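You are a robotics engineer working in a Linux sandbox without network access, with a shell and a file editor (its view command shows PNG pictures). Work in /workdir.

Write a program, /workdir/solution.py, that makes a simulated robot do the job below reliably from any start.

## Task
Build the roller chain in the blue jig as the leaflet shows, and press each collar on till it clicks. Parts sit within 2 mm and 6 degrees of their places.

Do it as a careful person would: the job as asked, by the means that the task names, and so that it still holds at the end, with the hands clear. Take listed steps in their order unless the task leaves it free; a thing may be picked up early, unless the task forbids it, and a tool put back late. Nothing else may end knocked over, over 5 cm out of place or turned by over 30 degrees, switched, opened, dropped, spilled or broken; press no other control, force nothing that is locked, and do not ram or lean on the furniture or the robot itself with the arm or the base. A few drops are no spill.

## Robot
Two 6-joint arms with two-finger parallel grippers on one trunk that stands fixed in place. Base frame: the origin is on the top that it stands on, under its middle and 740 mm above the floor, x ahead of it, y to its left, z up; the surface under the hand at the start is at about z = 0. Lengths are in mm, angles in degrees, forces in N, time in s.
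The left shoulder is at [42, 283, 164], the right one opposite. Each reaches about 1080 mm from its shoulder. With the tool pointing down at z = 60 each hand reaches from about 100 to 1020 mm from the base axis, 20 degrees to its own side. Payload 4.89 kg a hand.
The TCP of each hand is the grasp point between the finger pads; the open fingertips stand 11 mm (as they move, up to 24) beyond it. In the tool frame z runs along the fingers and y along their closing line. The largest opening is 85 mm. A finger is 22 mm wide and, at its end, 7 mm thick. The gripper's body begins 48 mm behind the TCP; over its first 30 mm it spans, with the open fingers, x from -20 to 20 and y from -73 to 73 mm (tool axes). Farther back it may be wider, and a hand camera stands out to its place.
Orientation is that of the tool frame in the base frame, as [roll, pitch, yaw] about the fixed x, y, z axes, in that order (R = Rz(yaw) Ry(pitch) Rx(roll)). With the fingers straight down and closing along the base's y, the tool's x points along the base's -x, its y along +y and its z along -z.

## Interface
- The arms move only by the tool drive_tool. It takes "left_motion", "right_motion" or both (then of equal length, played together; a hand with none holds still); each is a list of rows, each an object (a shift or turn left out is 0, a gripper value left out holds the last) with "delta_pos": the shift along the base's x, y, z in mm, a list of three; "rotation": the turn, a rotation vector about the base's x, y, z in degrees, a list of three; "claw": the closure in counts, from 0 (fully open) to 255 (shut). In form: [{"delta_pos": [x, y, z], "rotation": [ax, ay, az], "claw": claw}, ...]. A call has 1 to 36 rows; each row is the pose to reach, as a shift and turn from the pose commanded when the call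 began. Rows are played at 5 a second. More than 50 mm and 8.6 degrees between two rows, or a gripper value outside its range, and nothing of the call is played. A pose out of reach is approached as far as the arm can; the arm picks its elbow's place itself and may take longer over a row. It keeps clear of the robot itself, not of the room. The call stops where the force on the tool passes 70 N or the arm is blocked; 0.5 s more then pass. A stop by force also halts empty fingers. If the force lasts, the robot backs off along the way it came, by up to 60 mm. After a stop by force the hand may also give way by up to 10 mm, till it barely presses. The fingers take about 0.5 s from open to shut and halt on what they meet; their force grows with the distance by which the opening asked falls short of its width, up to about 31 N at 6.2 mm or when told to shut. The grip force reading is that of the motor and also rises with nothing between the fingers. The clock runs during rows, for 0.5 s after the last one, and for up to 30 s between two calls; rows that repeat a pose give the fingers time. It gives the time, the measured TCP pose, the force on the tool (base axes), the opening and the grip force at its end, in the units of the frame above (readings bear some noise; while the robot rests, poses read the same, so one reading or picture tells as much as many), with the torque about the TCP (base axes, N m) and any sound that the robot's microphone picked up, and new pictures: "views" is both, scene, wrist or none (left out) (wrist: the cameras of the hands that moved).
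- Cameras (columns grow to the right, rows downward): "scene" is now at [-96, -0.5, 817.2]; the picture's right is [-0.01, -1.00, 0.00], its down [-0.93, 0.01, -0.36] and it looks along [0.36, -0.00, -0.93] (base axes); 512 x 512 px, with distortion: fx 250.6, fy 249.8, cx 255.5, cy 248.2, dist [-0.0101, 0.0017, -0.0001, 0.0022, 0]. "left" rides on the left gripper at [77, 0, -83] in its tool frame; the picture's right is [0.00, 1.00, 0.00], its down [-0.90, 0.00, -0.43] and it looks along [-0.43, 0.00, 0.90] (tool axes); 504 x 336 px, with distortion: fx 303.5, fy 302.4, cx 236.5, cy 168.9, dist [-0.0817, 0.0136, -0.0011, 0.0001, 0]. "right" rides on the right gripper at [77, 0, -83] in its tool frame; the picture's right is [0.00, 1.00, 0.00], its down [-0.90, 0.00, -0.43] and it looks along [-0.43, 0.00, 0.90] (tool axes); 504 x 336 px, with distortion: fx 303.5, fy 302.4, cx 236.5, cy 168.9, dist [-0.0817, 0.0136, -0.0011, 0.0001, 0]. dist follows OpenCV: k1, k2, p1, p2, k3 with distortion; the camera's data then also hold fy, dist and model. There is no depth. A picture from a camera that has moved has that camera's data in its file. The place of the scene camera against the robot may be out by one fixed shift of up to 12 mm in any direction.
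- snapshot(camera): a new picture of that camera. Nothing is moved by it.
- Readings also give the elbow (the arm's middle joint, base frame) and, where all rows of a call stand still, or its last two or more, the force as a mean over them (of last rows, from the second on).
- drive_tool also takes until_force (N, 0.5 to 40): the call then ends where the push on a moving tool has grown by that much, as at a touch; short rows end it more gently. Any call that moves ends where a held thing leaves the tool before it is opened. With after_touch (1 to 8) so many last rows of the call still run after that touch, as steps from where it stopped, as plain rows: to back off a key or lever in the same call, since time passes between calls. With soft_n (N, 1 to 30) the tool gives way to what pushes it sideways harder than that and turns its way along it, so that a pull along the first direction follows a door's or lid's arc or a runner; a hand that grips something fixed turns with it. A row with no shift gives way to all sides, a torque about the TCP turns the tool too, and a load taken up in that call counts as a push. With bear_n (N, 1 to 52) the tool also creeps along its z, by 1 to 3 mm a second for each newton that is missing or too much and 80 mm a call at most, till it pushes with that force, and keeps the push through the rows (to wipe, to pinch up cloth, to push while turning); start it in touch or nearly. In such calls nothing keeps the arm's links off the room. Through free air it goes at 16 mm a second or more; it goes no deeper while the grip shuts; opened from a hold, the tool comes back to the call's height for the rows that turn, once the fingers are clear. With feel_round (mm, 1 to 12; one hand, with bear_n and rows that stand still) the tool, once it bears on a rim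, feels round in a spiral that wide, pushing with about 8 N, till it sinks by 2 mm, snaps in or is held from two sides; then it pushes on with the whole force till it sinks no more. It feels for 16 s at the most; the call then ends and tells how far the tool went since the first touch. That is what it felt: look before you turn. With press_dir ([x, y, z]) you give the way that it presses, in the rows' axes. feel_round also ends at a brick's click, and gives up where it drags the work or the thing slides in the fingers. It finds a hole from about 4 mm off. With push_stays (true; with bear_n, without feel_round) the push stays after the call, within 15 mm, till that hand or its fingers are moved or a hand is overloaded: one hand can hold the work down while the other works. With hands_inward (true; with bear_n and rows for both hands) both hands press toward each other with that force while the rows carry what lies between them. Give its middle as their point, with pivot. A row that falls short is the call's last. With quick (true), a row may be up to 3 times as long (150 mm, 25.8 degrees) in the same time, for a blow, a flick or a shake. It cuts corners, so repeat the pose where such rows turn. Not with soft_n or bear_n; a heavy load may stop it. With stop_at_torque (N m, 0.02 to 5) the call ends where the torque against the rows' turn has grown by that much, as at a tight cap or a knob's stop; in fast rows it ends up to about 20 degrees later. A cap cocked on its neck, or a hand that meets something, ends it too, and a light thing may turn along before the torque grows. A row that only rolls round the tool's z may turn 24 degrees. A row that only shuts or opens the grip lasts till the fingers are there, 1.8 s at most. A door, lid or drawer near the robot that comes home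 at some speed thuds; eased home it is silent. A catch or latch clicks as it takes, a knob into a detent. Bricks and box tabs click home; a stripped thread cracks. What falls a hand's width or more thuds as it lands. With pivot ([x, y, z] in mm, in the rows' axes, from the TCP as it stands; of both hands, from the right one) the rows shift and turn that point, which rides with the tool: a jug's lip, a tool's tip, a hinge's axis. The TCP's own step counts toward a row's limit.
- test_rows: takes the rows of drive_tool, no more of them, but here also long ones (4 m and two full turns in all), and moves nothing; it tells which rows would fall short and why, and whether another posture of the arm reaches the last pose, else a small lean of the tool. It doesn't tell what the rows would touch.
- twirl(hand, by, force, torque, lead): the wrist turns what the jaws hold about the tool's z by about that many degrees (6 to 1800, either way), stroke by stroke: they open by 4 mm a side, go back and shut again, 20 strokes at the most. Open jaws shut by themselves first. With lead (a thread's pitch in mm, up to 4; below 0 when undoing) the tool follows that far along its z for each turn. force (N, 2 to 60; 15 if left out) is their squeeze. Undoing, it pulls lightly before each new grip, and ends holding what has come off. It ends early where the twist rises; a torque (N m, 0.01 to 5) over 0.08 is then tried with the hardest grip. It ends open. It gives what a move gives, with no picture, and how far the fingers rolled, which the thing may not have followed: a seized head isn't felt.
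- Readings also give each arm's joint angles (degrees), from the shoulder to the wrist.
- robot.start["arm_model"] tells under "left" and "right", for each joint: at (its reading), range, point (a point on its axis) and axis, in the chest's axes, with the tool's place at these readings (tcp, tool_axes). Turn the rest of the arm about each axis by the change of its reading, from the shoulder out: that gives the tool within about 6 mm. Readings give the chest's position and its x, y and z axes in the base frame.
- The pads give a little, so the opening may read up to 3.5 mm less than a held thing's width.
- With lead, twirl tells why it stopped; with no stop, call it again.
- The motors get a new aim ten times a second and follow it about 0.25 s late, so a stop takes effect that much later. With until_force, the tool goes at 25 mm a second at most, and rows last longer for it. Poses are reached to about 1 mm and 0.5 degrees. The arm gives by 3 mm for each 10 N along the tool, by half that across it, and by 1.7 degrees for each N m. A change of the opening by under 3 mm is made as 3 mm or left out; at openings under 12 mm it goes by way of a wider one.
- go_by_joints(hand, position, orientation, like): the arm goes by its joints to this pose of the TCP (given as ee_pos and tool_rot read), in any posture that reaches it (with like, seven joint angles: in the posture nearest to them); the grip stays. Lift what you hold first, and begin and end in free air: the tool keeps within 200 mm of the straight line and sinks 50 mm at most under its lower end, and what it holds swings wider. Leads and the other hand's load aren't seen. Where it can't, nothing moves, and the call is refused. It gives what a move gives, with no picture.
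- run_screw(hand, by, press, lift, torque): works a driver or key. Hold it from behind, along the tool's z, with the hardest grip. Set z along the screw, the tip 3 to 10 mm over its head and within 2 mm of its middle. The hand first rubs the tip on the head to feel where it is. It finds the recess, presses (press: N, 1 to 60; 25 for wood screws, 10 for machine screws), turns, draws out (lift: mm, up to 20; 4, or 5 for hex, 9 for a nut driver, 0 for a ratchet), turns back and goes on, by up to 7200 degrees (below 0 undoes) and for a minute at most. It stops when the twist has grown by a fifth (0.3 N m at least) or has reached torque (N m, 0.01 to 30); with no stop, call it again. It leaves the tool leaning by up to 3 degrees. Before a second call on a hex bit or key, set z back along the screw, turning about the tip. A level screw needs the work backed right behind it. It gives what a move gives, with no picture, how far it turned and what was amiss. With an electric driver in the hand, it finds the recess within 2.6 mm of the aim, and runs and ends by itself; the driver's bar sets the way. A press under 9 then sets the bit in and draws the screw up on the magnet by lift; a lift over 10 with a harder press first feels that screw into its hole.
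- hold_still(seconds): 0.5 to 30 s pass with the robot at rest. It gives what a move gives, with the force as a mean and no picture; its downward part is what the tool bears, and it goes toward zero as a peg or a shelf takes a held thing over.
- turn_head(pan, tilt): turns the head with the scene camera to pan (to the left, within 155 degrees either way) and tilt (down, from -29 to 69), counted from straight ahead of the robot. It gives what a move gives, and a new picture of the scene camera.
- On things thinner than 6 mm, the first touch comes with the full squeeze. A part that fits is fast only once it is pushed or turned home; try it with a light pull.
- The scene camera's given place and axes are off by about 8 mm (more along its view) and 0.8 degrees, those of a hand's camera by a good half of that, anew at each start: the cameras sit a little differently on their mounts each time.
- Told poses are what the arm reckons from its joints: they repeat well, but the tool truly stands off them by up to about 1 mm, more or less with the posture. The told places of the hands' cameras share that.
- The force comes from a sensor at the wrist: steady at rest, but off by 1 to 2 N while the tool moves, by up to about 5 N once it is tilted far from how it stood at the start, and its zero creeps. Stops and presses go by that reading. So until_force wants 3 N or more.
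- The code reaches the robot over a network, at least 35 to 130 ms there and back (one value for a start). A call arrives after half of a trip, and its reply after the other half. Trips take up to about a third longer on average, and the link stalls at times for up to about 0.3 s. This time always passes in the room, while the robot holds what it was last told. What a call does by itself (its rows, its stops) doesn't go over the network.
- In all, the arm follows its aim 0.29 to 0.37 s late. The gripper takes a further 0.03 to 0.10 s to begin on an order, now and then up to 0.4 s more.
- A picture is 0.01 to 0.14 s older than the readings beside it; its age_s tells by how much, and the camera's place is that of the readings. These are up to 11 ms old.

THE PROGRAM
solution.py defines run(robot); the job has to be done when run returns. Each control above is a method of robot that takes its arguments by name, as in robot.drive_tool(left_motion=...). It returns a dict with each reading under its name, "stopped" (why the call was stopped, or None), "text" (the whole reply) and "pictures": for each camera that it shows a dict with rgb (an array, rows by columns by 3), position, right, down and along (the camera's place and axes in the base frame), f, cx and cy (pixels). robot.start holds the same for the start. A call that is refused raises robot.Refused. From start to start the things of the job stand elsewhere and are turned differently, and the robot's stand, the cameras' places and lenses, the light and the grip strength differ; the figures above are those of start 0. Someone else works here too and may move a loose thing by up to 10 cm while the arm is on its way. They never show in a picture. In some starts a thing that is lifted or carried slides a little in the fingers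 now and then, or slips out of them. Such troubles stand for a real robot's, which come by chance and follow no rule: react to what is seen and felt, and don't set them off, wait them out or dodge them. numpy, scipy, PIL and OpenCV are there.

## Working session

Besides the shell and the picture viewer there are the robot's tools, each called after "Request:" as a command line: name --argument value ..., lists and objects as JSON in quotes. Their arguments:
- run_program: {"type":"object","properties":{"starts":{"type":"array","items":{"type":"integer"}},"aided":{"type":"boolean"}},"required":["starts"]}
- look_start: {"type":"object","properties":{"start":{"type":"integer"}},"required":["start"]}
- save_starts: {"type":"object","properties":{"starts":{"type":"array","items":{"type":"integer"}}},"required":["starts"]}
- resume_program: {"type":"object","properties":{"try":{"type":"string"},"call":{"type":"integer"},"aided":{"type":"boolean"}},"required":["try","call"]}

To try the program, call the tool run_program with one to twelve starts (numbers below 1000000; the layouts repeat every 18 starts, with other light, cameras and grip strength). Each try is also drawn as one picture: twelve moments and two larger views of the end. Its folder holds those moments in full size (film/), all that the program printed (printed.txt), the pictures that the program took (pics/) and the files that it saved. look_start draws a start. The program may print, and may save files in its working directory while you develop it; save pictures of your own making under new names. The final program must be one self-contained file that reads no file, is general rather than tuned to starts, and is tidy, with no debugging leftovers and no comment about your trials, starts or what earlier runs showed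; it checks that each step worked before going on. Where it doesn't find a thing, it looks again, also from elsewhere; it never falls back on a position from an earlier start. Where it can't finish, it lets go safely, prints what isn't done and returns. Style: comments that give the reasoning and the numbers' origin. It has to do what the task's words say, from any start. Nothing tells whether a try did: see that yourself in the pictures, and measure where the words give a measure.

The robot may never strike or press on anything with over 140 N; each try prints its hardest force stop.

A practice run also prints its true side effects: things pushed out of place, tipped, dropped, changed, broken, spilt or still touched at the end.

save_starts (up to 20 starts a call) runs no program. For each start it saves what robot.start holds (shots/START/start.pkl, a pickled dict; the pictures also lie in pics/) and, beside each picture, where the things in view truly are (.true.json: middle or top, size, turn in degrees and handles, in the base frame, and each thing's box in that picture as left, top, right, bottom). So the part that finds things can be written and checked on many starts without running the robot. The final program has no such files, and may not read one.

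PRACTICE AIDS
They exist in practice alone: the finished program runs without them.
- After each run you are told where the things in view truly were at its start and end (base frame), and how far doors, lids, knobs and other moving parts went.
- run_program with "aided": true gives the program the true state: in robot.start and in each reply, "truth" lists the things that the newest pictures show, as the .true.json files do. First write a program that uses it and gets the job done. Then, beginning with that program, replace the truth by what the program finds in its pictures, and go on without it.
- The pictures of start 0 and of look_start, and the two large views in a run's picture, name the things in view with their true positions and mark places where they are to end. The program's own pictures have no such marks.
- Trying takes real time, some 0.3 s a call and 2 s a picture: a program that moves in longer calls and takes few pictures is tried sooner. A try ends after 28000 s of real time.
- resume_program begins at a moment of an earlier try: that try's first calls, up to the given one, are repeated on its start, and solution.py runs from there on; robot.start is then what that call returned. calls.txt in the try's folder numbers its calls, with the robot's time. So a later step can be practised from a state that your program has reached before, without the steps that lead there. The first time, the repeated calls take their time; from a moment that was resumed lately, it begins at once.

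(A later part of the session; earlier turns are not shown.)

```bash
cd /workdir && cat src/d_find.py src/e_arm.py
```

```text
# ---------------------------------------------------------------------------------------------
# Finding the jig and the parts
# ---------------------------------------------------------------------------------------------

def grid_points(xs, ys, z):
    x, y = np.meshgrid(xs, ys, indexing="ij")
    return np.stack([x, y, np.full_like(x, z)], -1)


def disc(radius):
    return cv2.getStructuringElement(cv2.MORPH_ELLIPSE, (2 * radius + 1, 2 * radius + 1))


def balance(pictures):
    """Sets a camera's gains by the mat, the commonest colour on the bench; a camera's cast may be strong."""
    points = grid_points(np.arange(100, 430, 6.0), np.arange(-450, 250, 6.0), 0.0).reshape(-1, 3)
    seen = mat = np.concatenate([picture.at(picture.raw, points)[picture.shows(points)] for picture in pictures])
    for _ in range(3):
        miss = abs(chroma_of(seen) - np.median(chroma_of(mat), axis=0)).max(1)
        mat = seen[miss <= np.quantile(miss, 0.4)]
    pictures[0].camera.gains = np.float32((42, 90, 73)) / np.median(mat, axis=0)


def find_jig(picture, low, high):
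    """The middle and axes of the longest blue bar between two corners, or None."""
    points = grid_points(np.arange(low[0], high[0], 2.0), np.arange(low[1], high[1], 2.0), JIG_TOP)
    blue = (picture.sample(picture.colour("blue"), picture.pixels(points)) > 0.5) & picture.shows(points)
    labels, count = ndimage.label(ndimage.binary_closing(blue, iterations=3))
    best, least = None, 0.35
    for label in 1 + np.argsort(np.bincount(labels.ravel(), minlength=2)[1:])[::-1][:min(count, 8)]:
        middle, sides, angle = cv2.minAreaRect(points[labels == label][:, :2].astype(np.float32))
        # A side face adds up to 10 mm to the width, hence the looser measure across.
        wrong = abs(max(sides) / (2 * JIG_HALF[0]) - 1) + 0.4 * abs(min(sides) / (2 * JIG_HALF[1]) - 1)
        if wrong < least:
            yaw = wrap(angle + (90 if sides[1] > sides[0] else 0) - 90, 180) + 90
            best, least = (np.array([*middle, 0.0]), turn(UP, yaw)), wrong
    return best


def calibrate(pictures, jig):
    """Fits the camera's mounting error and the jig's place to pictures of the jig from one hand.

    Gives the jig as this arm reckons it, and how well the pictures agree.
    """
    camera = pictures[0].camera
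    balance(pictures)

    def jig_at(values):
        return np.array([values[0], values[1], 0.0]), turn(UP, values[2])

    def outline_of(outline):
        def trial(values):
            camera.set_error(values[3:])
            return placed(outline, *jig_at(values))
        return trial

    # The scene camera may have put the jig 25 mm out, so first try at which shift it is blue within and not without.
    patches = [picture.patches("blue") for picture in pictures]
    shifts = grid_points(np.arange(-36, 37, 3.0), np.arange(-36, 37, 3.0), 0.0).reshape(-1, 3)
    inside, outside = (shifts[:, None] + placed(jig_rim(inset), *jig)[:, 0] for inset in (6, -8))
    match = sum(np.average(picture.sample(patch, picture.pixels(inside)) - picture.sample(patch, picture.pixels(outside)),
                           axis=1, weights=picture.shows(inside) * picture.shows(outside) + 1e-6)
                for picture, patch in zip(pictures, patches))
    spread = np.array([10, 10, 2, 5, 5, 5, 0.5, 0.5, 0.5])
    values = np.r_[(jig[0] + shifts[match.argmax()])[:2], bearing(jig[1][:, 0]), np.zeros(6)]
    # The hand camera's told place puts it up to 30 pixels out.
    values = fit(pictures, outline_of(JIG_RIM), values, spread, (30, 20, 12, 8), patches)
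    values = fit(pictures, outline_of(JIG_RIM), values, spread, (8, 5))
    whole = np.concatenate([JIG_RIM, JIG_MARKS])
    values = fit(pictures, outline_of(whole), values, spread, (4, 3, 2, 2))
    face = placed(jig_rim(8), *jig_at(values))[:, 0]
    seen = np.concatenate([picture.at(picture.chroma, face)[picture.shows(face)] for picture in pictures])
    # The mat's redness depends on glare; the jig's doesn't.
    camera.tint = float(np.median(seen[:, 0])) + 0.35
    # The rim alone would agree with a jig that is shifted along itself, so the marks have to agree too.
    rim, marks = ([picture.support(outline[picture.shows(outline[:, 0])]) for picture in pictures]
                  for outline in (placed(JIG_RIM, *jig_at(values)), placed(JIG_MARKS, *jig_at(values))))
    return jig_at(values), min(*rim, np.median(marks))


def align(scene, jig):
    """Corrects the scene camera's told place, which puts things up to 25 mm out, by the known jig."""
    def rim(values):
        scene.camera.set_error(values)
        return placed(JIG_RIM, *jig)

    fit([scene], rim, np.zeros(6), (7, 7, 9, 0.6, 0.6, 0.6), (12, 8, 5, 3, 2), [scene.patches("blue")])


class Plan:
    """A picture laid out flat on the bench, to be searched for round edges and faces.

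    A level plane at another height shows as this plan scaled about the point under the camera.
    """

    def __init__(self, picture):
        self.picture, self.eye = picture, picture.eye
        self.step = self.eye[2] / 380  # a little finer than the pixels
        centre = self.eye - picture.axes[2] * self.eye[2] / picture.axes[2, 2]
        offsets = np.arange(-430, 430) * self.step
        self.points = grid_points(centre[0] + offsets, centre[1] + offsets, 0.0)
        self.pixels = picture.pixels(self.points)
        coarse = picture.shows(self.points[2::4, 2::4]).astype(np.uint8)
        self.shown = cv2.erode(cv2.resize(coarse, self.pixels.shape[:2], interpolation=cv2.INTER_NEAREST),
                               np.ones((7, 7), np.uint8)).astype(np.float32)
        flat = cv2.GaussianBlur(picture.sample(np.log(picture.smooth + 20), self.pixels), (0, 0), 0.7)
        down, across = np.gradient(flat, axis=(0, 1))
        xx, yy, xy = (down * down).sum(2), (across * across).sum(2), (down * across).sum(2)
        # An edge's direction as a doubled angle, so that light on dark counts like dark on light.
        weight = self.shown / (xx + yy + 0.05 ** 2)
        self.direction = ((xx - yy) * weight, 2 * xy * weight)

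    def colour(self, name):
        return self.picture.sample(self.picture.colour(name), self.pixels) * self.shown

    def scale(self, z):
        return self.eye[2] / (self.eye[2] - z)

    def lifted(self, image, z):
        """An image of the plan, moved so that each cell tells of the point at height z over it."""
        scale = self.scale(z)
        under = (self.eye[:2] - self.points[0, 0, :2]) / self.step
        matrix = np.array([[scale, 0, under[1] * (1 - scale)], [0, scale, under[0] * (1 - scale)]])
        return cv2.warpAffine(image, matrix, image.shape, flags=cv2.INTER_LINEAR | cv2.WARP_INVERSE_MAP)

    def offsets(self, z, radius):
        size = self.step / self.scale(z)
        half = int(radius / size) + 3
        return *(np.mgrid[-half:half + 1, -half:half + 1] * size), size

    def ring(self, z, radius):
        """How much of a circle at that height is lined with edges."""
        x, y, size = self.offsets(z, radius)
        r2 = x * x + y * y + 1e-9
        weight = np.exp(-0.5 * ((np.sqrt(r2) - radius) / (0.7 * size)) ** 2)
        weight /= weight.sum()
        kernels = ((x * x - y * y) / r2 * weight, 2 * x * y / r2 * weight)
        return self.lifted(sum(cv2.filter2D(field, -1, kernel) for field, kernel in zip(self.direction, kernels)), z)

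    def face(self, image, z, inner, outer):
        """The mean of an image over a flat ring at that height."""
        x, y, size = self.offsets(z, outer)
        r = np.hypot(x, y)
        kernel = ramp(r, outer + size / 2, outer - size / 2) * ramp(r + size * (inner == 0), inner - size / 2, inner + size / 2)
        return self.lifted(cv2.filter2D(image, -1, kernel / kernel.sum()), z)

    def bar(self, image, z, length, width, yaw):
        """By how much an image is greater within a level bar than beside it and beyond its ends."""
        x, y, _ = self.offsets(z, length / 2 + 9)
        along, across = (abs(x * way[0] + y * way[1]) for way in (heading(yaw), heading(yaw + 90)))
        along, across = along - length / 2, across - width / 2
        zones = ((along < -3) & (across < -1.5), (along < -7) & (abs(across - 4.5) < 1.5), (abs(along - 6) < 2) & (across < 0))
        kernel = sum(sign * zone / zone.sum() for sign, zone in zip((1, -1, -1), zones))
        return self.lifted(cv2.filter2D(image, -1, kernel), z)

    def peaks(self, score, least, apart, most=16):
        """The places, best first, where score is the greatest of its surroundings."""
        size = 2 * int(apart / self.step) + 1
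        cells = np.argwhere((score >= least) & (score == cv2.dilate(score, np.ones((size, size), np.uint8))))
        cells = sorted(map(tuple, cells), key=lambda cell: -score[cell])[:most]
        return [(self.points[cell].copy(), float(score[cell])) for cell in cells]


# Spreads of fits: a part slides over its floor, turns on it too, or may lean on something.
SLIDING, TURNING, LEANING = (3, 3, 0, 0, 0, 0), (3, 3, 0, 0, 0, 5), (3, 3, 6, 10, 10, 5)


def find_pins(plan, floor, ground):
    """Standing pins: a steel rim on ground of that colour and a small steel disc straight over it."""
    grey, rim, top = plan.colour("grey"), floor + HEAD_TOP, floor + HEIGHT["pin"]
    head = plan.ring(rim, HEAD_RADIUS).clip(0) * plan.face(grey, rim, 4.5, 6.5)
    tip = plan.ring(top, TIP_RADIUS).clip(0) * plan.face(grey, top, 0, 1.8)
    on_ground = ramp(plan.face(plan.colour(ground), floor, 9.5, 13), 0.1, 0.3)
    pins = []
    for place, score in plan.peaks(np.sqrt(abs(head * (tip + 0.1))) * on_ground, 0.22, 12):
        pin = fit_part([plan.picture], resting("pin", place + floor * UP), SLIDING, (2, 1.5))
        pins.append(replace(pin, score=pin.score * min(1.0, score / 0.45)))
    return pins


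def find_lying(plan, kind, length, width, z, known):
    """Steel parts on their sides: grey bars that aren't known parts. A pin's head may be at either end."""
    grey, yaws = plan.colour("grey"), np.arange(0, 180, 15)
    if kind == "link":
        # Close the window, 12 mm wide, between its two plates.
        grey = cv2.morphologyEx(grey, cv2.MORPH_CLOSE, disc(round(9 / plan.step)))
    elif kind == "plate":
        # Only its upper edge shows, which is too thin for these steps of yaw.
        grey = cv2.dilate(grey, disc(round((width - HEIGHT[kind]) / 2 / plan.step)))
    scores = np.array([plan.bar(grey, z, length, width, yaw) for yaw in yaws])
    parts = []
    for place, _ in plan.peaks(cv2.GaussianBlur(scores.max(0), (0, 0), 1.0), 0.5, 25, 5):
        row, column = np.round((place - plan.points[0, 0])[:2] / plan.step).astype(int)
        yaw = yaws[scores[:, row, column].argmax()]
        guesses = [resting(kind, place, yaw + turned, True) for turned in ((90, -90) if kind == "pin" else (-5, 0, 5))]
        if not any(other.score > 0.85 and in_line(plan.picture, guesses[0], other) for other in known):
            fits = [fit_part([plan.picture], guess, TURNING, (5, 3, 2, 1.5)) for guess in guesses]
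            parts.append(max(fits, key=lambda part: part.score))
    # Half hidden, too many things look like a bar.
    return [part for part in parts if plan.picture.shows(part.body, border=8).all()]


def find_plates(plan, top):
    """Outer plates and roller links: two steel eyes a pitch apart, with steel between them."""
    picture, grey = plan.picture, plan.colour("grey")
    eye = (plan.ring(top, HOLE_RADIUS) + plan.ring(top, EYE_RADIUS)).clip(0) * plan.face(grey, top, 6, 10.5) ** 2
    eyes = [place + top * UP for place, _ in plan.peaks(eye, 0.4, 10, 30)]
    parts = []
    for a, b in combinations(eyes, 2):
        face = np.linspace(a, b, 13)[2:-2]
        if abs(gap(a, b) - PITCH) > 4.5 or picture.at(picture.colour("grey"), face).mean() < 0.7:
            continue
        # Plates are 1.6 to 3 times as bright as the mat and yellowish, links 0.8 to 1.9 times and bluish.
        red, blue = np.median(picture.at(picture.chroma, face), axis=0) - (picture.camera.tint, 0)
        brightness = np.median(picture.at(picture.smooth, face)[:, 1]) / picture.mat_brightness
        beside = np.concatenate([face + 19 * heading(bearing(b - a) + side) for side in (90, -90)])
        on_rest = picture.at(picture.colour("wood"), beside).mean() > 0.25
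        kind = "plate" if brightness + 5 * (red - blue) + 0.5 * on_rest > 1.95 else "link"
        if top < HEIGHT[kind]:
            continue
        part = fit_part([picture], resting(kind, (a + b) / 2 - HEIGHT[kind] * UP, bearing(b - a)), TURNING)
        leaning = part if part.score > 0.8 else fit_part([picture], part, LEANING, (4, 3, 2, 1.5))
        parts.append(leaning if leaning.lean > 5 else part)
    return parts


def find_brass(plan):
    """Rough places of collars, whichever way they lie: small patches of brass."""
    brass, z = plan.colour("brass"), 13.0
    score = plan.face(brass, z, 0, 8.5) - plan.face(brass + 0.5 * plan.colour("wood"), z, 13, 17)
    return [Part("collar", place + (z - HEIGHT["collar"]) * UP, np.eye(3), min(1.0, value / 0.5))
            for place, value in plan.peaks(score, 0.25, 14)]


def find_parts(plan, on_edge=False):
    parts = [*find_pins(plan, 0.0, "mat"), *find_pins(plan, JIG_TOP, "blue"), *find_brass(plan),
             *find_plates(plan, HEIGHT["plate"]), *find_plates(plan, HEIGHT["link"]),
             *find_plates(plan, HEIGHT["link"] + JIG_TOP)]
    return [*parts, *find_lying(plan, "pin", HEIGHT["pin"], 2 * SHANK_RADIUS, 6.0, parts),
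            *find_lying(plan, "link", LENGTH, HEIGHT["link"], 14.0, parts),
            *(find_lying(plan, "plate", LENGTH + 3, 10.0, 21.0, parts) if on_edge else ())]


def measure(pictures, part, floors):
    """The part as two close looks from different heights show it, on whichever floor they agree on."""
    def trials(yaw, lying, spread):
        for floor in floors:
            trial = resting(kind, np.r_[part.middle[:2], floor], yaw, lying)
            trial = trial.moved((sight * (trial.middle[2] - part.middle[2]) / sight[2]) * (1, 1, 0))
            yield fit_part(pictures, trial, spread, (6, 4, 3, 2, 1.5))

    kind, sight, yaw = part.kind, part.middle - pictures[-1].eye, bearing(part.axes[:, 0])
    best = max(trials(yaw, part.lying, SLIDING if kind in ROUND and not part.lying else TURNING), key=lambda trial: trial.score)
    others = []
    if best.score < 0.8 and kind == "collar":
        others = [trial for yaw in range(0, 180, 20) for trial in trials(yaw, True, (3, 3, 0, 0, 0, 10))]
    elif best.score < 0.8 and kind != "pin":
        others = [fit_part(pictures, start, LEANING, (8, 6, 4, 3, 2, 1.5)) for start in (part, best)]
    return max([best, *others], key=lambda trial: trial.score)


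def in_line(picture, part, other):
    """Whether the picture shows the two at one spot, as one part taken for two heights would be."""
    if part.kind != other.kind and (part.kind in ROUND or other.kind in ROUND):
        return False
    a, b = ((each.middle if part.lying or other.lying else each.top) - picture.eye for each in (part, other))
    return np.linalg.norm(np.cross(a, b)) < 11 * np.linalg.norm(a)


# ---------------------------------------------------------------------------------------------
# The arms. A pose is [x, y, z, yaw, pitch] of the TCP. At yaw 0 the fingers close along y, with
# the camera on the robot's side; a positive pitch turns the camera up about the closing line.
# ---------------------------------------------------------------------------------------------

SIDE = {"right": 1, "left": -1}
OTHER = {"right": "left", "left": "right"}

# From robot.start["arm_model"].
BASE_X, BASE_Y, SHOULDER_Z = 60.0, 420.0, 164.0
UPPER_ARM, FOREARM, OFFSET, NECK, HAND = 425.0, 392.2, 134.0, 100.0, 242.0


def make_pose(place, yaw, pitch=0.0):
    return np.array([*place, yaw, pitch], float)


def at_height(pose, z):
    return make_pose((pose[0], pose[1], z), *pose[3:])


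def tool_axes(pose):
    ahead, pitch = heading(pose[3]), math.radians(pose[4])
    return np.array([math.sin(pitch) * UP - math.cos(pitch) * ahead, heading(pose[3] + 90),
                     -math.cos(pitch) * UP - math.sin(pitch) * ahead]).T


def pose_of(place, axes):
    return make_pose(place, bearing(axes[:, 1]) - 90, math.degrees(math.atan2(axes[2, 0], -axes[2, 2])))


def arm_base(hand):
    return np.array([BASE_X, -BASE_Y * SIDE[hand], 0.0])


def arm_heading(hand, wrist):
    """Where the arm's plane points: it passes the wrist by OFFSET on the outer side."""
    reach = wrist - arm_base(hand)
    return bearing(reach) - SIDE[hand] * math.degrees(math.asin(OFFSET / max(OFFSET, gap(reach, (0, 0)))))


def unwound(hand, pose):
    """The pose with its yaw counted so that turning to it never takes the wrist through its stop."""
    ahead = arm_heading(hand, pose[:3] - HAND * tool_axes(pose)[:, 2])
    return make_pose(pose[:3], ahead + wrap(pose[3] - ahead), pose[4])


def parked(hand, swing):
    """High over the bench. Swung inward, the arm turns its wide shoulder away from the parts."""
    side = SIDE[hand]
    return make_pose(arm_base(hand) + turn(UP, side * swing) @ (380, side * OFFSET, 640), side * swing)


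def row_of_balls(a, b, radius, count):
    return np.c_[np.linspace(a, b, count), np.full(count, radius)]


# Balls as x, y, z and radius, sized from the pictures and from the poses that test_rows refuses.
HEAD_MOUNT = np.concatenate([row_of_balls((0, 0, 10), (0, 0, 65), 34, 3),
                             row_of_balls((-20, 0, 105), (-240, 0, 620), 35, 14), [(-96, 0, 830, 65)]])
# A block overhangs the mount's foot, and the robot doesn't keep clear of it by itself: its two corners.
BLOCK = np.array([(-50.0, -27.0, 80.0), (73.0, 27.0, 105.0)])
MOUNT_SOLIDS = [arc(0, 30, 60, 16)[:, 0], np.array(list(product(*BLOCK.T)))]
# The gripper: linkage, body, fingers, the camera on its bracket, and a housing opposite to it.
GRIPPER = np.array([(0, 45, -68, 22), (0, -45, -68, 22), (0, 0, -100, 38), (0, 25, -28, 20), (0, -25, -28, 20),
                    (0, 0, 5, 18), (40, 0, -108, 24), (68, 0, -97, 20),
                    *((-44, y, z, 21) for y in (8, -8) for z in (-95, -122))], float)


def arm_balls(hand, pose):
    """Balls that fill the arm, as (base to upper arm, elbow to wrist, hand); None if out of reach."""
    axes, base = tool_axes(pose), arm_base(hand)
    wrist = pose[:3] - HAND * axes[:, 2]
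    direction = arm_heading(hand, wrist)
    ahead, left = heading(direction), heading(direction + 90)
    inward, shoulder = SIDE[hand] * left, base + SHOULDER_Z * UP
    neck = np.cross(axes[:, 2], left)
    # Keep off the wrist's singular posture and 7 degrees off its last joint's stops.
    if np.linalg.norm(neck) < 0.6 or abs(math.degrees(math.atan2(neck @ axes[:, 1], -neck @ axes[:, 0]))) > 168:
        return None
    knuckle = wrist - NECK * neck / np.linalg.norm(neck) - OFFSET * inward
    out, up = (knuckle - shoulder) @ ahead, knuckle[2] - SHOULDER_Z
    span = math.hypot(out, up)
    # The elbow folds to a span of 118 mm and stretches to 817 mm.
    if gap(wrist, base) < OFFSET + 30 or not 128 < span < 806:
        return None
    rise = math.atan2(up, out) + math.acos((UPPER_ARM ** 2 + span ** 2 - FOREARM ** 2) / (2 * UPPER_ARM * span))
    if rise > math.radians(170):
        return None
    elbow = shoulder + UPPER_ARM * (math.cos(rise) * ahead + math.sin(rise) * UP)
    beside = OFFSET * inward
    upper = [[(*(base + 10 * UP), 76)], row_of_balls(base + 70 * UP, shoulder, 83, 3),
             row_of_balls(shoulder + beside / 2, shoulder + beside, 63, 2),
             row_of_balls(shoulder + beside, elbow + beside, 54, 9)]
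    lower = [row_of_balls(elbow + beside, elbow, 61, 3), row_of_balls(elbow, knuckle, 44, 10),
             row_of_balls(knuckle, knuckle + beside, 45, 4)]
    grip = [row_of_balls(knuckle + beside, wrist, 45, 3), row_of_balls(wrist, pose[:3] - 140 * axes[:, 2], 39, 3),
            np.c_[pose[:3] + GRIPPER[:, :3] @ axes.T, GRIPPER[:, 3]]]
    return tuple(np.concatenate(balls) for balls in (upper, lower, grip))


def ball_gap(a, b):
    return float((np.linalg.norm(a[:, None, :3] - b[:, :3], axis=2) - a[:, 3:] - b[:, 3]).min())


@cache
def finger_points(opening):
    """Points on the faces of both fingers, at most 6 mm apart, in the tool frame."""
    points = []
    for half, y0, y1, z0, z1 in finger_boxes(opening)[:3]:
        lines = [np.linspace(a, b, int((b - a) / 6) + 2) for a, b in ((-half, half), (y0, y1), (z0, z1))]
        box = np.stack(np.meshgrid(*lines, indexing="ij"), -1)
        face = np.ones(box.shape[:3], bool)
        face[1:-1, 1:-1, 1:-1] = False
        points += [box[face], box[face] * (1, -1, 1)]
    return np.concatenate(points)
```

```bash
cd /workdir && cat src/f_bench.py src/g_motion.py
```

```text
# ---------------------------------------------------------------------------------------------
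# The bench: what stands on it, and how much room that leaves
# ---------------------------------------------------------------------------------------------

class Leaflet:
    """An A3 sheet that stands like a tent, given by the middle of its front edge and its yaw."""
    HALF, LENGTH, DEPTH, LEAN = 210.0, 297.0, 200.0, 63.0
    SLOPE = turn((0, 1, 0), -LEAN)[:, 0]

    def __init__(self, values):
        self.first = self.values = np.array(values, float)

    @classmethod
    def outline(cls, values, inset=0.0):
        """Its front edge and the lower part of its sides, which have the mat behind them."""
        a, b = (cls.SLOPE * inset + (0, side * (cls.HALF - inset), 0) for side in (1, -1))
        edges = [segment(a, b, 20), segment(a, a + 170 * cls.SLOPE, 10), segment(b, b + 170 * cls.SLOPE, 10)]
        return placed(np.concatenate(edges), np.array([values[0], values[1], 0.0]), turn(UP, values[2]))

    @classmethod
    def find_all(cls, scene, nearest):
        """Tries all places beyond x = nearest for a frame that is white within and not without."""
        white = cv2.GaussianBlur(scene.colour("grey"), (0, 0), 1.5)
        places = grid_points(np.arange(nearest, 640, 10.0), np.arange(-560, 760, 12.0), 0.0).reshape(-1, 3)
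        yaws = np.arange(-24, 25, 4.0)
        scores = np.array([sum(sign * scene.sample(white, scene.pixels(
            places[:, None] + cls.outline((0, 0, yaw), 14 * sign)[:, 0])).mean(1) for sign in (1, -1)) for yaw in yaws])
        leaflets = []
        while scores.max() > 0.4:
            yaw, k = np.unravel_index(scores.argmax(), scores.shape)
            leaflets.append(cls(fit([scene], cls.outline, (*places[k, :2], yaws[yaw]), (10, 10, 3), (4, 3, 2), [100 * white])))
            scores[:, abs(places[:, 1] - places[k, 1]) < 1.8 * cls.HALF] = 0
        return leaflets

    def refine(self, pictures):
        """The scene camera may be 20 mm out; the calibrated hand cameras know better."""
        images = [picture.patches("mat") for picture in pictures]
        self.values = fit(pictures, self.outline, self.first, (10, 10, 2), (22, 14, 8, 4, 3), images)

    def distance(self, points):
        local = (points - (*self.values[:2], 0)) @ turn(UP, self.values[2])
        deep, across, z = local[..., 0], local[..., 1], local[..., 2]
        front = z * self.SLOPE[0] - deep * self.SLOPE[2]
        outside = np.maximum(np.maximum(front, z - self.LENGTH * self.SLOPE[2]), deep - self.DEPTH)
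        return np.hypot(np.maximum(outside, 0), np.maximum(abs(across) - self.HALF, 0))


class Bench:
    CELL = 2.0
    SURE = 0.75  # parts score 0.8 or more, their look-alikes 0.7 at the most

    def __init__(self, scene, jig):
        self.jig, self.overviews, self.plate_falls = jig, [], []
        self.loose, self.built, self.refuted = [], [], []  # the last weren't there on a close look
        self.leaflets = Leaflet.find_all(scene, jig[0][0] + 90)
        # The mat ends at a wall on the right and at the back.
        wide = grid_points(np.arange(0, 1000, 8.0), np.arange(-1100, 400, 8.0), 0.0)
        mat = (scene.sample(scene.colour("mat"), scene.pixels(wide)) > 0.5) & scene.shows(wide)
        mat = wide[ndimage.binary_opening(mat, np.ones((5, 5)))]
        self.right_wall, self.back_wall = mat[:, 1].min(), mat[:, 0].max()
        self.points = grid_points(np.arange(-60, 660, self.CELL), np.arange(self.right_wall, jig[0][1] + 520, self.CELL), 0.0)
        self.bare, self.red = np.zeros((2, *self.points.shape[:2]), bool)

    def on_grid(self, plan, image):
        scale, corner = self.CELL / plan.step, (self.points[0, 0] - plan.points[0, 0]) / plan.step
        return cv2.warpAffine(image, np.array([[scale, 0, corner[1]], [0, scale, corner[0]]]), self.bare.shape[::-1],
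                              flags=cv2.INTER_LINEAR | cv2.WARP_INVERSE_MAP) > 0.5

    def note(self, picture, close_to=None):
        """Takes in what a hand camera shows, and gives the cells that it saw and those that were bare.

        A cell is bare if mat shows behind its foot or behind the point 12 mm over it. From afar a
        cell may be hidden by anything, so only a close look can take the bareness away again.
        """
        plan = Plan(picture)
        mat, red = plan.colour("mat"), plan.colour("red")
        seen = self.on_grid(plan, np.minimum(plan.shown, plan.lifted(plan.shown, BOARD_TOP)))
        if close_to is None:
            self.overviews = self.overviews[-11:] + [picture]
            for leaflet in self.leaflets:
                leaflet.refine(self.overviews)
        else:
            self.bare &= ~(seen & (np.linalg.norm(self.points[..., :2] - close_to[:2], axis=2) < 50))
        bare = self.on_grid(plan, np.maximum(mat, plan.lifted(mat, BOARD_TOP)))
        self.bare |= bare
        self.red |= self.on_grid(plan, np.minimum(red, plan.lifted(red, FENCE_TOP - 6)))
        self.note_parts(plan, close_to)
        return seen, bare

    def note_parts(self, plan, close_to):
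        picture = plan.picture
        found = []
        for part in sorted(find_parts(plan, on_edge=bool(self.plate_falls)), key=lambda part: -part.score):
            sight = np.linspace(picture.eye, part.middle, 120)
            printed = any(leaflet.distance(sight).min() < 4 for leaflet in self.leaflets)
            twice = any(in_line(picture, part, other) for other in found + self.built)
            # The chain's bright rims look like bars.
            twice |= part.lying and any(other.meets(sight, 2) for other in self.built)
            on_jig = abs(part.into(*self.jig).middle)
            post = part.kind == "pin" and gap(on_jig, (POST_X, 0)) < 14
            # A plate on its edge looks like the jig's label or a dish's rim, so it counts only where one has fallen.
            rim = part.kind == "plate" and part.lying and (
                gap(on_jig, (0, JIG_HALF[1])) < 16 or all(gap(part.middle, place) > 180 for place in self.plate_falls))
            if part.score >= self.SURE and not (printed or twice or post or rim):
                found.append(part)
        for old in self.loose:
            spots = old.middle + (old.body - old.middle) * 0.7
            gone = picture.shows(spots).all() and picture.at(picture.colour("mat"), spots).mean() > 0.85
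            gone |= close_to is not None and gap(old.middle, close_to) < 25
            if not gone and not any(in_line(picture, new, old) for new in found):
                found.append(old)
        self.loose = found

    def doubt(self, part):
        return sum(other.kind == part.kind and gap(other.middle, part.middle) < 30 for other in self.refuted)

    def trusted(self):
        """The loose parts, without what has twice turned out to be something else."""
        return [part for part in self.loose if self.doubt(part) < 2]

    def in_the_way(self, part):
        """Whether the fingers, which reach 31 mm to either side of the chain, could meet the part."""
        x, y, _ = abs(part.into(*self.jig).body).T
        return bool(((x < JIG_HALF[0]) & (y < 33)).any())

    def floors(self, part):
        """The heights at which a part that was seen there may rest."""
        x, y, _ = abs(part.into(*self.jig).middle)
        if x < JIG_HALF[0] + 10 and y < JIG_HALF[1] + 10:
            return {0.0, JIG_TOP, *(round(other.top[2], 1) for other in self.built if other.kind not in ROUND)}
        # Bare mat on two opposite sides leaves room under it for nothing but the narrow fence.
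        sides = part.middle + 20 * np.array([heading(way) for way in range(0, 360, 30)])
        bare = ndimage.map_coordinates(self.bare, (sides - self.points[0, 0])[:, :2].T / self.CELL, order=0)
        return {0.0, FENCE_TOP} if (bare[:6] & bare[6:]).any() else {0.0, BOARD_TOP, REST_TOP, FENCE_TOP}

    def room(self, hand, pose, others):
        """How many mm the arm keeps from walls, leaflets, the head's mount, itself and other balls."""
        balls = arm_balls(hand, pose)
        if balls is None:
            return -math.inf
        upper, lower, grip = balls
        moving = np.concatenate([upper[4:], lower, grip])
        x, y, radius = moving[:, 0], moving[:, 1], moving[:, 3]
        # The robot keeps 15 mm from itself, and 40 mm from the same arm's shoulder; the walls are known to 10 mm.
        itself = min(ball_gap(moving, others) - 15, ball_gap(grip, upper) - 40, ball_gap(grip[6:], lower[:12]) - 15)
        walls = min((y - radius).min() - self.right_wall, self.back_wall - (x + radius).max()) - 10
        low_things = (moving[:, 2] - radius)[:-len(GRIPPER)].min() - FENCE_TOP
        # The fingers' balls are 7 mm wider than the fingers.
        block = (np.linalg.norm(moving[:, :3] - moving[:, :3].clip(*BLOCK), axis=1) - radius).min() + 7
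        leaflets = [(leaflet.distance(moving[:, :3]) - radius).min() for leaflet in self.leaflets]
        return min(itself, walls, low_things, block, *leaflets)


class Relief:
    """The heights of the low things round a place, in cells of 1 mm, for the fingers to keep off."""
    HALF = 180
    UNKNOWN_TOP = 30.0  # over the rest, the board and the samples, and under the fingers' linkage

    def __init__(self, bench, centre, target=None, by_feel=True):
        self.corner = centre[:2] - self.HALF
        # Things narrower than 40 mm are parts, which are drawn below from what is known of them.
        covered = (~bench.bare).astype(np.uint8)
        wide = covered & cv2.dilate(cv2.morphologyEx(covered, cv2.MORPH_OPEN, disc(10)), disc(4))
        fence = covered & cv2.dilate(bench.red.astype(np.uint8), disc(1))
        wide, fence = (cv2.warpAffine(
            mask, np.c_[np.eye(2), (self.corner - bench.points[0, 0, :2])[::-1]] / bench.CELL, (2 * self.HALF,) * 2,
            flags=cv2.INTER_NEAREST | cv2.WARP_INVERSE_MAP, borderMode=cv2.BORDER_REPLICATE) for mask in (wide, fence))
        # What the target stands or leans on is no higher than its lowest point, or is left to be felt.
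        propped = target and (target.floor > 6 or (by_feel and 1 < target.lean < 50))
        standing = max(0.0, target.floor - 3 * (target.lean > 1)) if propped else self.UNKNOWN_TOP
        if target and not propped:
            wide[cv2.dilate(self.footprint(target.body).astype(np.uint8), disc(7)) > 0] = 0
        self.height = np.maximum(wide * standing, fence * FENCE_TOP)
        origin, axes = bench.jig
        self.height[self.footprint(origin + (JIG_RIM[:, 0] * (1.025, 1.15, 1)) @ axes.T)] = 0
        solids = [origin + solid[:, 0] @ axes.T for solid in JIG_SOLIDS] + MOUNT_SOLIDS
        for points in solids + [part.body for part in bench.loose + bench.built if part is not target]:
            self.height = np.maximum(self.height, self.footprint(points) * round(points[:, 2].max(), 1))
        self.levels = np.unique(self.height)[1:]
        self.distance = np.array([cv2.distanceTransform((self.height < level).astype(np.uint8), cv2.DIST_L2, 5)
                                  for level in self.levels] + [np.full(self.height.shape, 999, np.float32)])

    def footprint(self, points):
        hull = cv2.convexHull(np.round(points[:, 1::-1] - self.corner[::-1]).astype(np.int32))
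        return cv2.fillConvexPoly(np.zeros((2 * self.HALF,) * 2, np.uint8), hull, 1) > 0

    def cells(self, points):
        return tuple(np.clip(np.round(points[:, :2] - self.corner).astype(int), 0, 2 * self.HALF - 1).T)

    def hidden(self, part, eye):
        """The share of a part, and of a margin round it, that can't be seen from there."""
        points = part.top + (part.body - part.middle)[::6] * (1.4, 1.4, 0)
        rays = np.linspace(points, points + 0.6 * (eye - points), 30).reshape(-1, 3)
        return float((self.height[self.cells(rays)] > rays[:, 2]).reshape(30, -1).any(0).mean())

    def clearance(self, points, z):
        """How far points are, sideways, from everything that reaches up to z."""
        return self.distance[(np.searchsorted(self.levels, z), *self.cells(points))]

    def room(self, pose, opening):
        """How many mm the gripper keeps, sideways, from everything that reaches up to it."""
        fingers, body = finger_points(opening), GRIPPER[GRIPPER[:, 2] < -50]
        points = pose[:3] + np.concatenate([fingers, body[:, :3]]) @ tool_axes(pose).T
        radius = np.r_[np.zeros(len(fingers)), body[:, 3]]
        lowest = points[:, 2] - radius
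        if lowest[len(fingers):].min() < 12:
            return -math.inf
        return float((self.clearance(points, lowest) - radius).min())


# ---------------------------------------------------------------------------------------------
# Moving
# ---------------------------------------------------------------------------------------------

class Trouble(Exception):
    """A step went wrong in a way that looking again and trying again may mend."""


class Slipped(Trouble):
    pass


class NoWay(Trouble):
    pass


class GiveUp(Exception):
    pass


COMFORT = 25.0  # room that is as good as any more
IDLE_SWING = 65.0
CLEAR_Z = 68.0  # pins in the jig reach up to 54.5 mm
HOVER_Z = 90.0  # of the TCP, so that the fingertips pass over them


def claw_for(opening):
    """From the openings that the gripper reads at these counts."""
    return round(float(np.interp(opening, (0, 8.5, 18.2, 25.3, 35, 52, 85), (255, 229, 200, 180, 150, 100, 0))))


def between(a, b, step):
    """Poses from just after a to b, within a row's limits of 50 mm and 8.6 degrees."""
    count = math.ceil(max(np.linalg.norm(b[:3] - a[:3]) / step, np.linalg.norm(b[3:] - a[3:]) / 7.8, 0.5))
    return list(np.linspace(a, b, count + 1)[1:])


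class Arms:
    """One arm works at a time, while the other is parked."""

    def __init__(self, robot):
        self.robot, self.reply, self.bench, self.hand = robot, robot.start, None, "right"
        self.cameras = {hand: Camera() for hand in SIDE}
        self.aims = {hand: self.tool(hand) for hand in SIDE}
        self.holding, self.clicked = None, False
        self.idle = {hand: np.concatenate([*arm_balls(hand, parked(hand, IDLE_SWING)), HEAD_MOUNT]) for hand in SIDE}

    def tool(self, hand=None):
        """The measured place and axes of a hand."""
        hand = hand or self.hand
        return (np.array(self.reply[f"{hand}_ee_pos"], float),
                Rotation.from_euler("xyz", self.reply[f"{hand}_tool_rot"], degrees=True).as_matrix())

    @property
    def pose(self):
        return unwound(self.hand, pose_of(*self.aims[self.hand]))

    @property
    def width(self):
        return self.reply[f"{self.hand}_width"]

    @property
    def picture(self):
        return Picture(self.reply["pictures"][self.hand], self.cameras[self.hand], self.tool(), self.width)

    def room(self, hand, pose):
        return self.bench.room(hand, pose, self.idle[OTHER[hand]])

    def play(self, poses, opening=None, look=False, touch=None):
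        """Drives through poses; with touch, until the push has grown by that, and tells if it did."""
        hand = self.hand
        # The arm follows a third of a second late: repeat the last pose, for a sharp picture.
        poses = poses + [poses[-1]] * 2
        while poses:
            # Twenty rows turn by less than 180 degrees, so their rotation vectors don't wrap.
            count = 36 if touch else 20
            now, poses = poses[:count], poses[count:]
            place, axes = self.aims[hand]
            rows = [{"delta_pos": (pose[:3] - place).tolist(),
                     "rotation": Rotation.from_matrix(tool_axes(pose) @ axes.T).as_rotvec(degrees=True).tolist(),
                     **({} if opening is None else {"claw": claw_for(opening)})} for pose in now]
            options = {"until_force": touch} if touch else {}
            try:
                self.reply = self.robot.drive_tool(**{f"{hand}_motion": rows}, **options,
                                                   views="wrist" if look and not poses else "none")
            except self.robot.Refused as refusal:
                self.aims[hand] = self.tool()
                raise Trouble(f"a move was refused ({refusal})") from refusal
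            self.clicked |= any(word in line for line in self.reply["text"].splitlines() if line.startswith("heard")
                                for word in ("snap", "click"))
            stopped, short = self.reply["stopped"], "out of reach" in self.reply["text"]
            # Rows count from the commanded pose, which is known exactly unless the call was cut short.
            # The arm comes to rest within 0.5 mm of it, so a greater miss is an error in that reckoning.
            astray = not poses and np.linalg.norm(self.tool()[0] - now[-1][:3]) > 1.0
            pushed = np.linalg.norm(self.reply[f"{hand}_wrist_force"]) > 3
            unknown = stopped or short or (astray and not pushed)
            self.aims[hand] = self.tool() if unknown else (now[-1][:3], tool_axes(now[-1]))
            if self.holding and self.width < self.holding - 3:
                self.holding = None
                raise Slipped("the part slipped out of the fingers")
            if stopped and touch and "as much as was asked" in stopped:
                return True
            if stopped or short:
                raise Trouble(stopped or "a pose was out of reach")
        return False

    def go(self, *stops, step=45.0, **options):
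        """Straight lines through the stops, with a pause at each so that no corner is cut."""
        poses, last = [], self.pose
        for stop in stops:
            poses += between(last, stop, step) + [stop]
            last = stop
        return self.play(poses[:-1], **options)

    def route(self, goal, lowest):
        """Stops on the shortest roomy way to goal that runs no lower than lowest."""
        hand, start, goal = self.hand, self.pose, unwound(self.hand, goal)
        up, over = (at_height(pose, max(pose[2], lowest)) for pose in (start, goal))
        wish = min(COMFORT, self.room(hand, up), self.room(hand, over)) - 2

        @cache
        def penalty(a, b):
            room = min(self.room(hand, pose) for pose in between(stops[a], stops[b], 25))
            return 40 * max(0.0, wish - room) if room >= min(wish, 4) else math.inf

        stops = [up, over]
        if penalty(0, 1) > 0:
            places = product((-90, 0, 70, 140), range(-300, 301, 100), (min(up[2], over[2]), 300))
            detours = (unwound(hand, make_pose(self.bench.jig[0] + place, *end[3:])) for place in places for end in (up, over))
            stops += [pose for pose in detours if self.room(hand, pose) > wish]
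        # A degree takes as long as 5 mm, a stop as 60 mm. Only the legs of the best way so far are checked.
        spots = np.array(stops) * (1, 1, 1, 5, 5)
        lengths = np.linalg.norm(spots[:, None] - spots, axis=2) + 60
        costs = lengths.copy()
        for _ in range(1500):
            before, chain = dijkstra(costs, indices=0, return_predecessors=True)[1], [1]
            if before[1] < 0:
                break
            while chain[0] != 0:
                chain.insert(0, before[chain[0]])
            leg = next((leg for leg in pairwise(chain) if costs[leg] < lengths[leg] + penalty(*leg)), None)
            if leg is None:
                way = [start, *(stops[k] for k in chain), goal]
                return [b for a, b in pairwise(way) if not np.allclose(a, b, atol=0.5)] or [goal]
            costs[leg] += penalty(*leg)
        raise NoWay("there is no free way")

    def travel(self, goal, lowest=HOVER_Z, **options):
        self.go(*self.route(goal, lowest), step=35.0 if self.holding else 45.0, **options)

    def rise(self, z=HOVER_Z, **options):
        self.go(at_height(self.pose, max(self.pose[2], z)), **options)

    def swing(self, hand, to):
        """Turns a parked arm about its base."""
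        self.hand = hand
        swings = np.linspace(SIDE[hand] * self.pose[3], to, 13)
        self.play([parked(hand, swing) for swing in swings[1:]])

    def wake(self):
        """Parks both hands, which start over the leaflets: straight up first."""
        for self.hand in SIDE:
            self.go(at_height(self.pose, max(self.pose[2], 420)), unwound(self.hand, parked(self.hand, 0)), opening=85)

    def use(self, hand):
        """Both arms can't be swung inward at once, so they change over by way of straight ahead."""
        if hand != self.hand:
            self.travel(parked(self.hand, 0))
            self.swing(hand, 0)
            self.swing(OTHER[hand], IDLE_SWING)
            self.hand = hand

    def grip(self, width, narrowest):
        """Shuts the fingers on something that should be so wide; the pads give by up to 3.5 mm."""
        self.play([self.pose] * 2, opening=0)
        if not narrowest - 3.5 < self.width < width + 2.5:
            raise Trouble(f"the fingers closed to {self.width:.0f} mm, not {width:.0f}")
        self.holding = self.width

    def release(self, opening):
        self.holding = None
        self.play([self.pose] * 2, opening=opening)
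```

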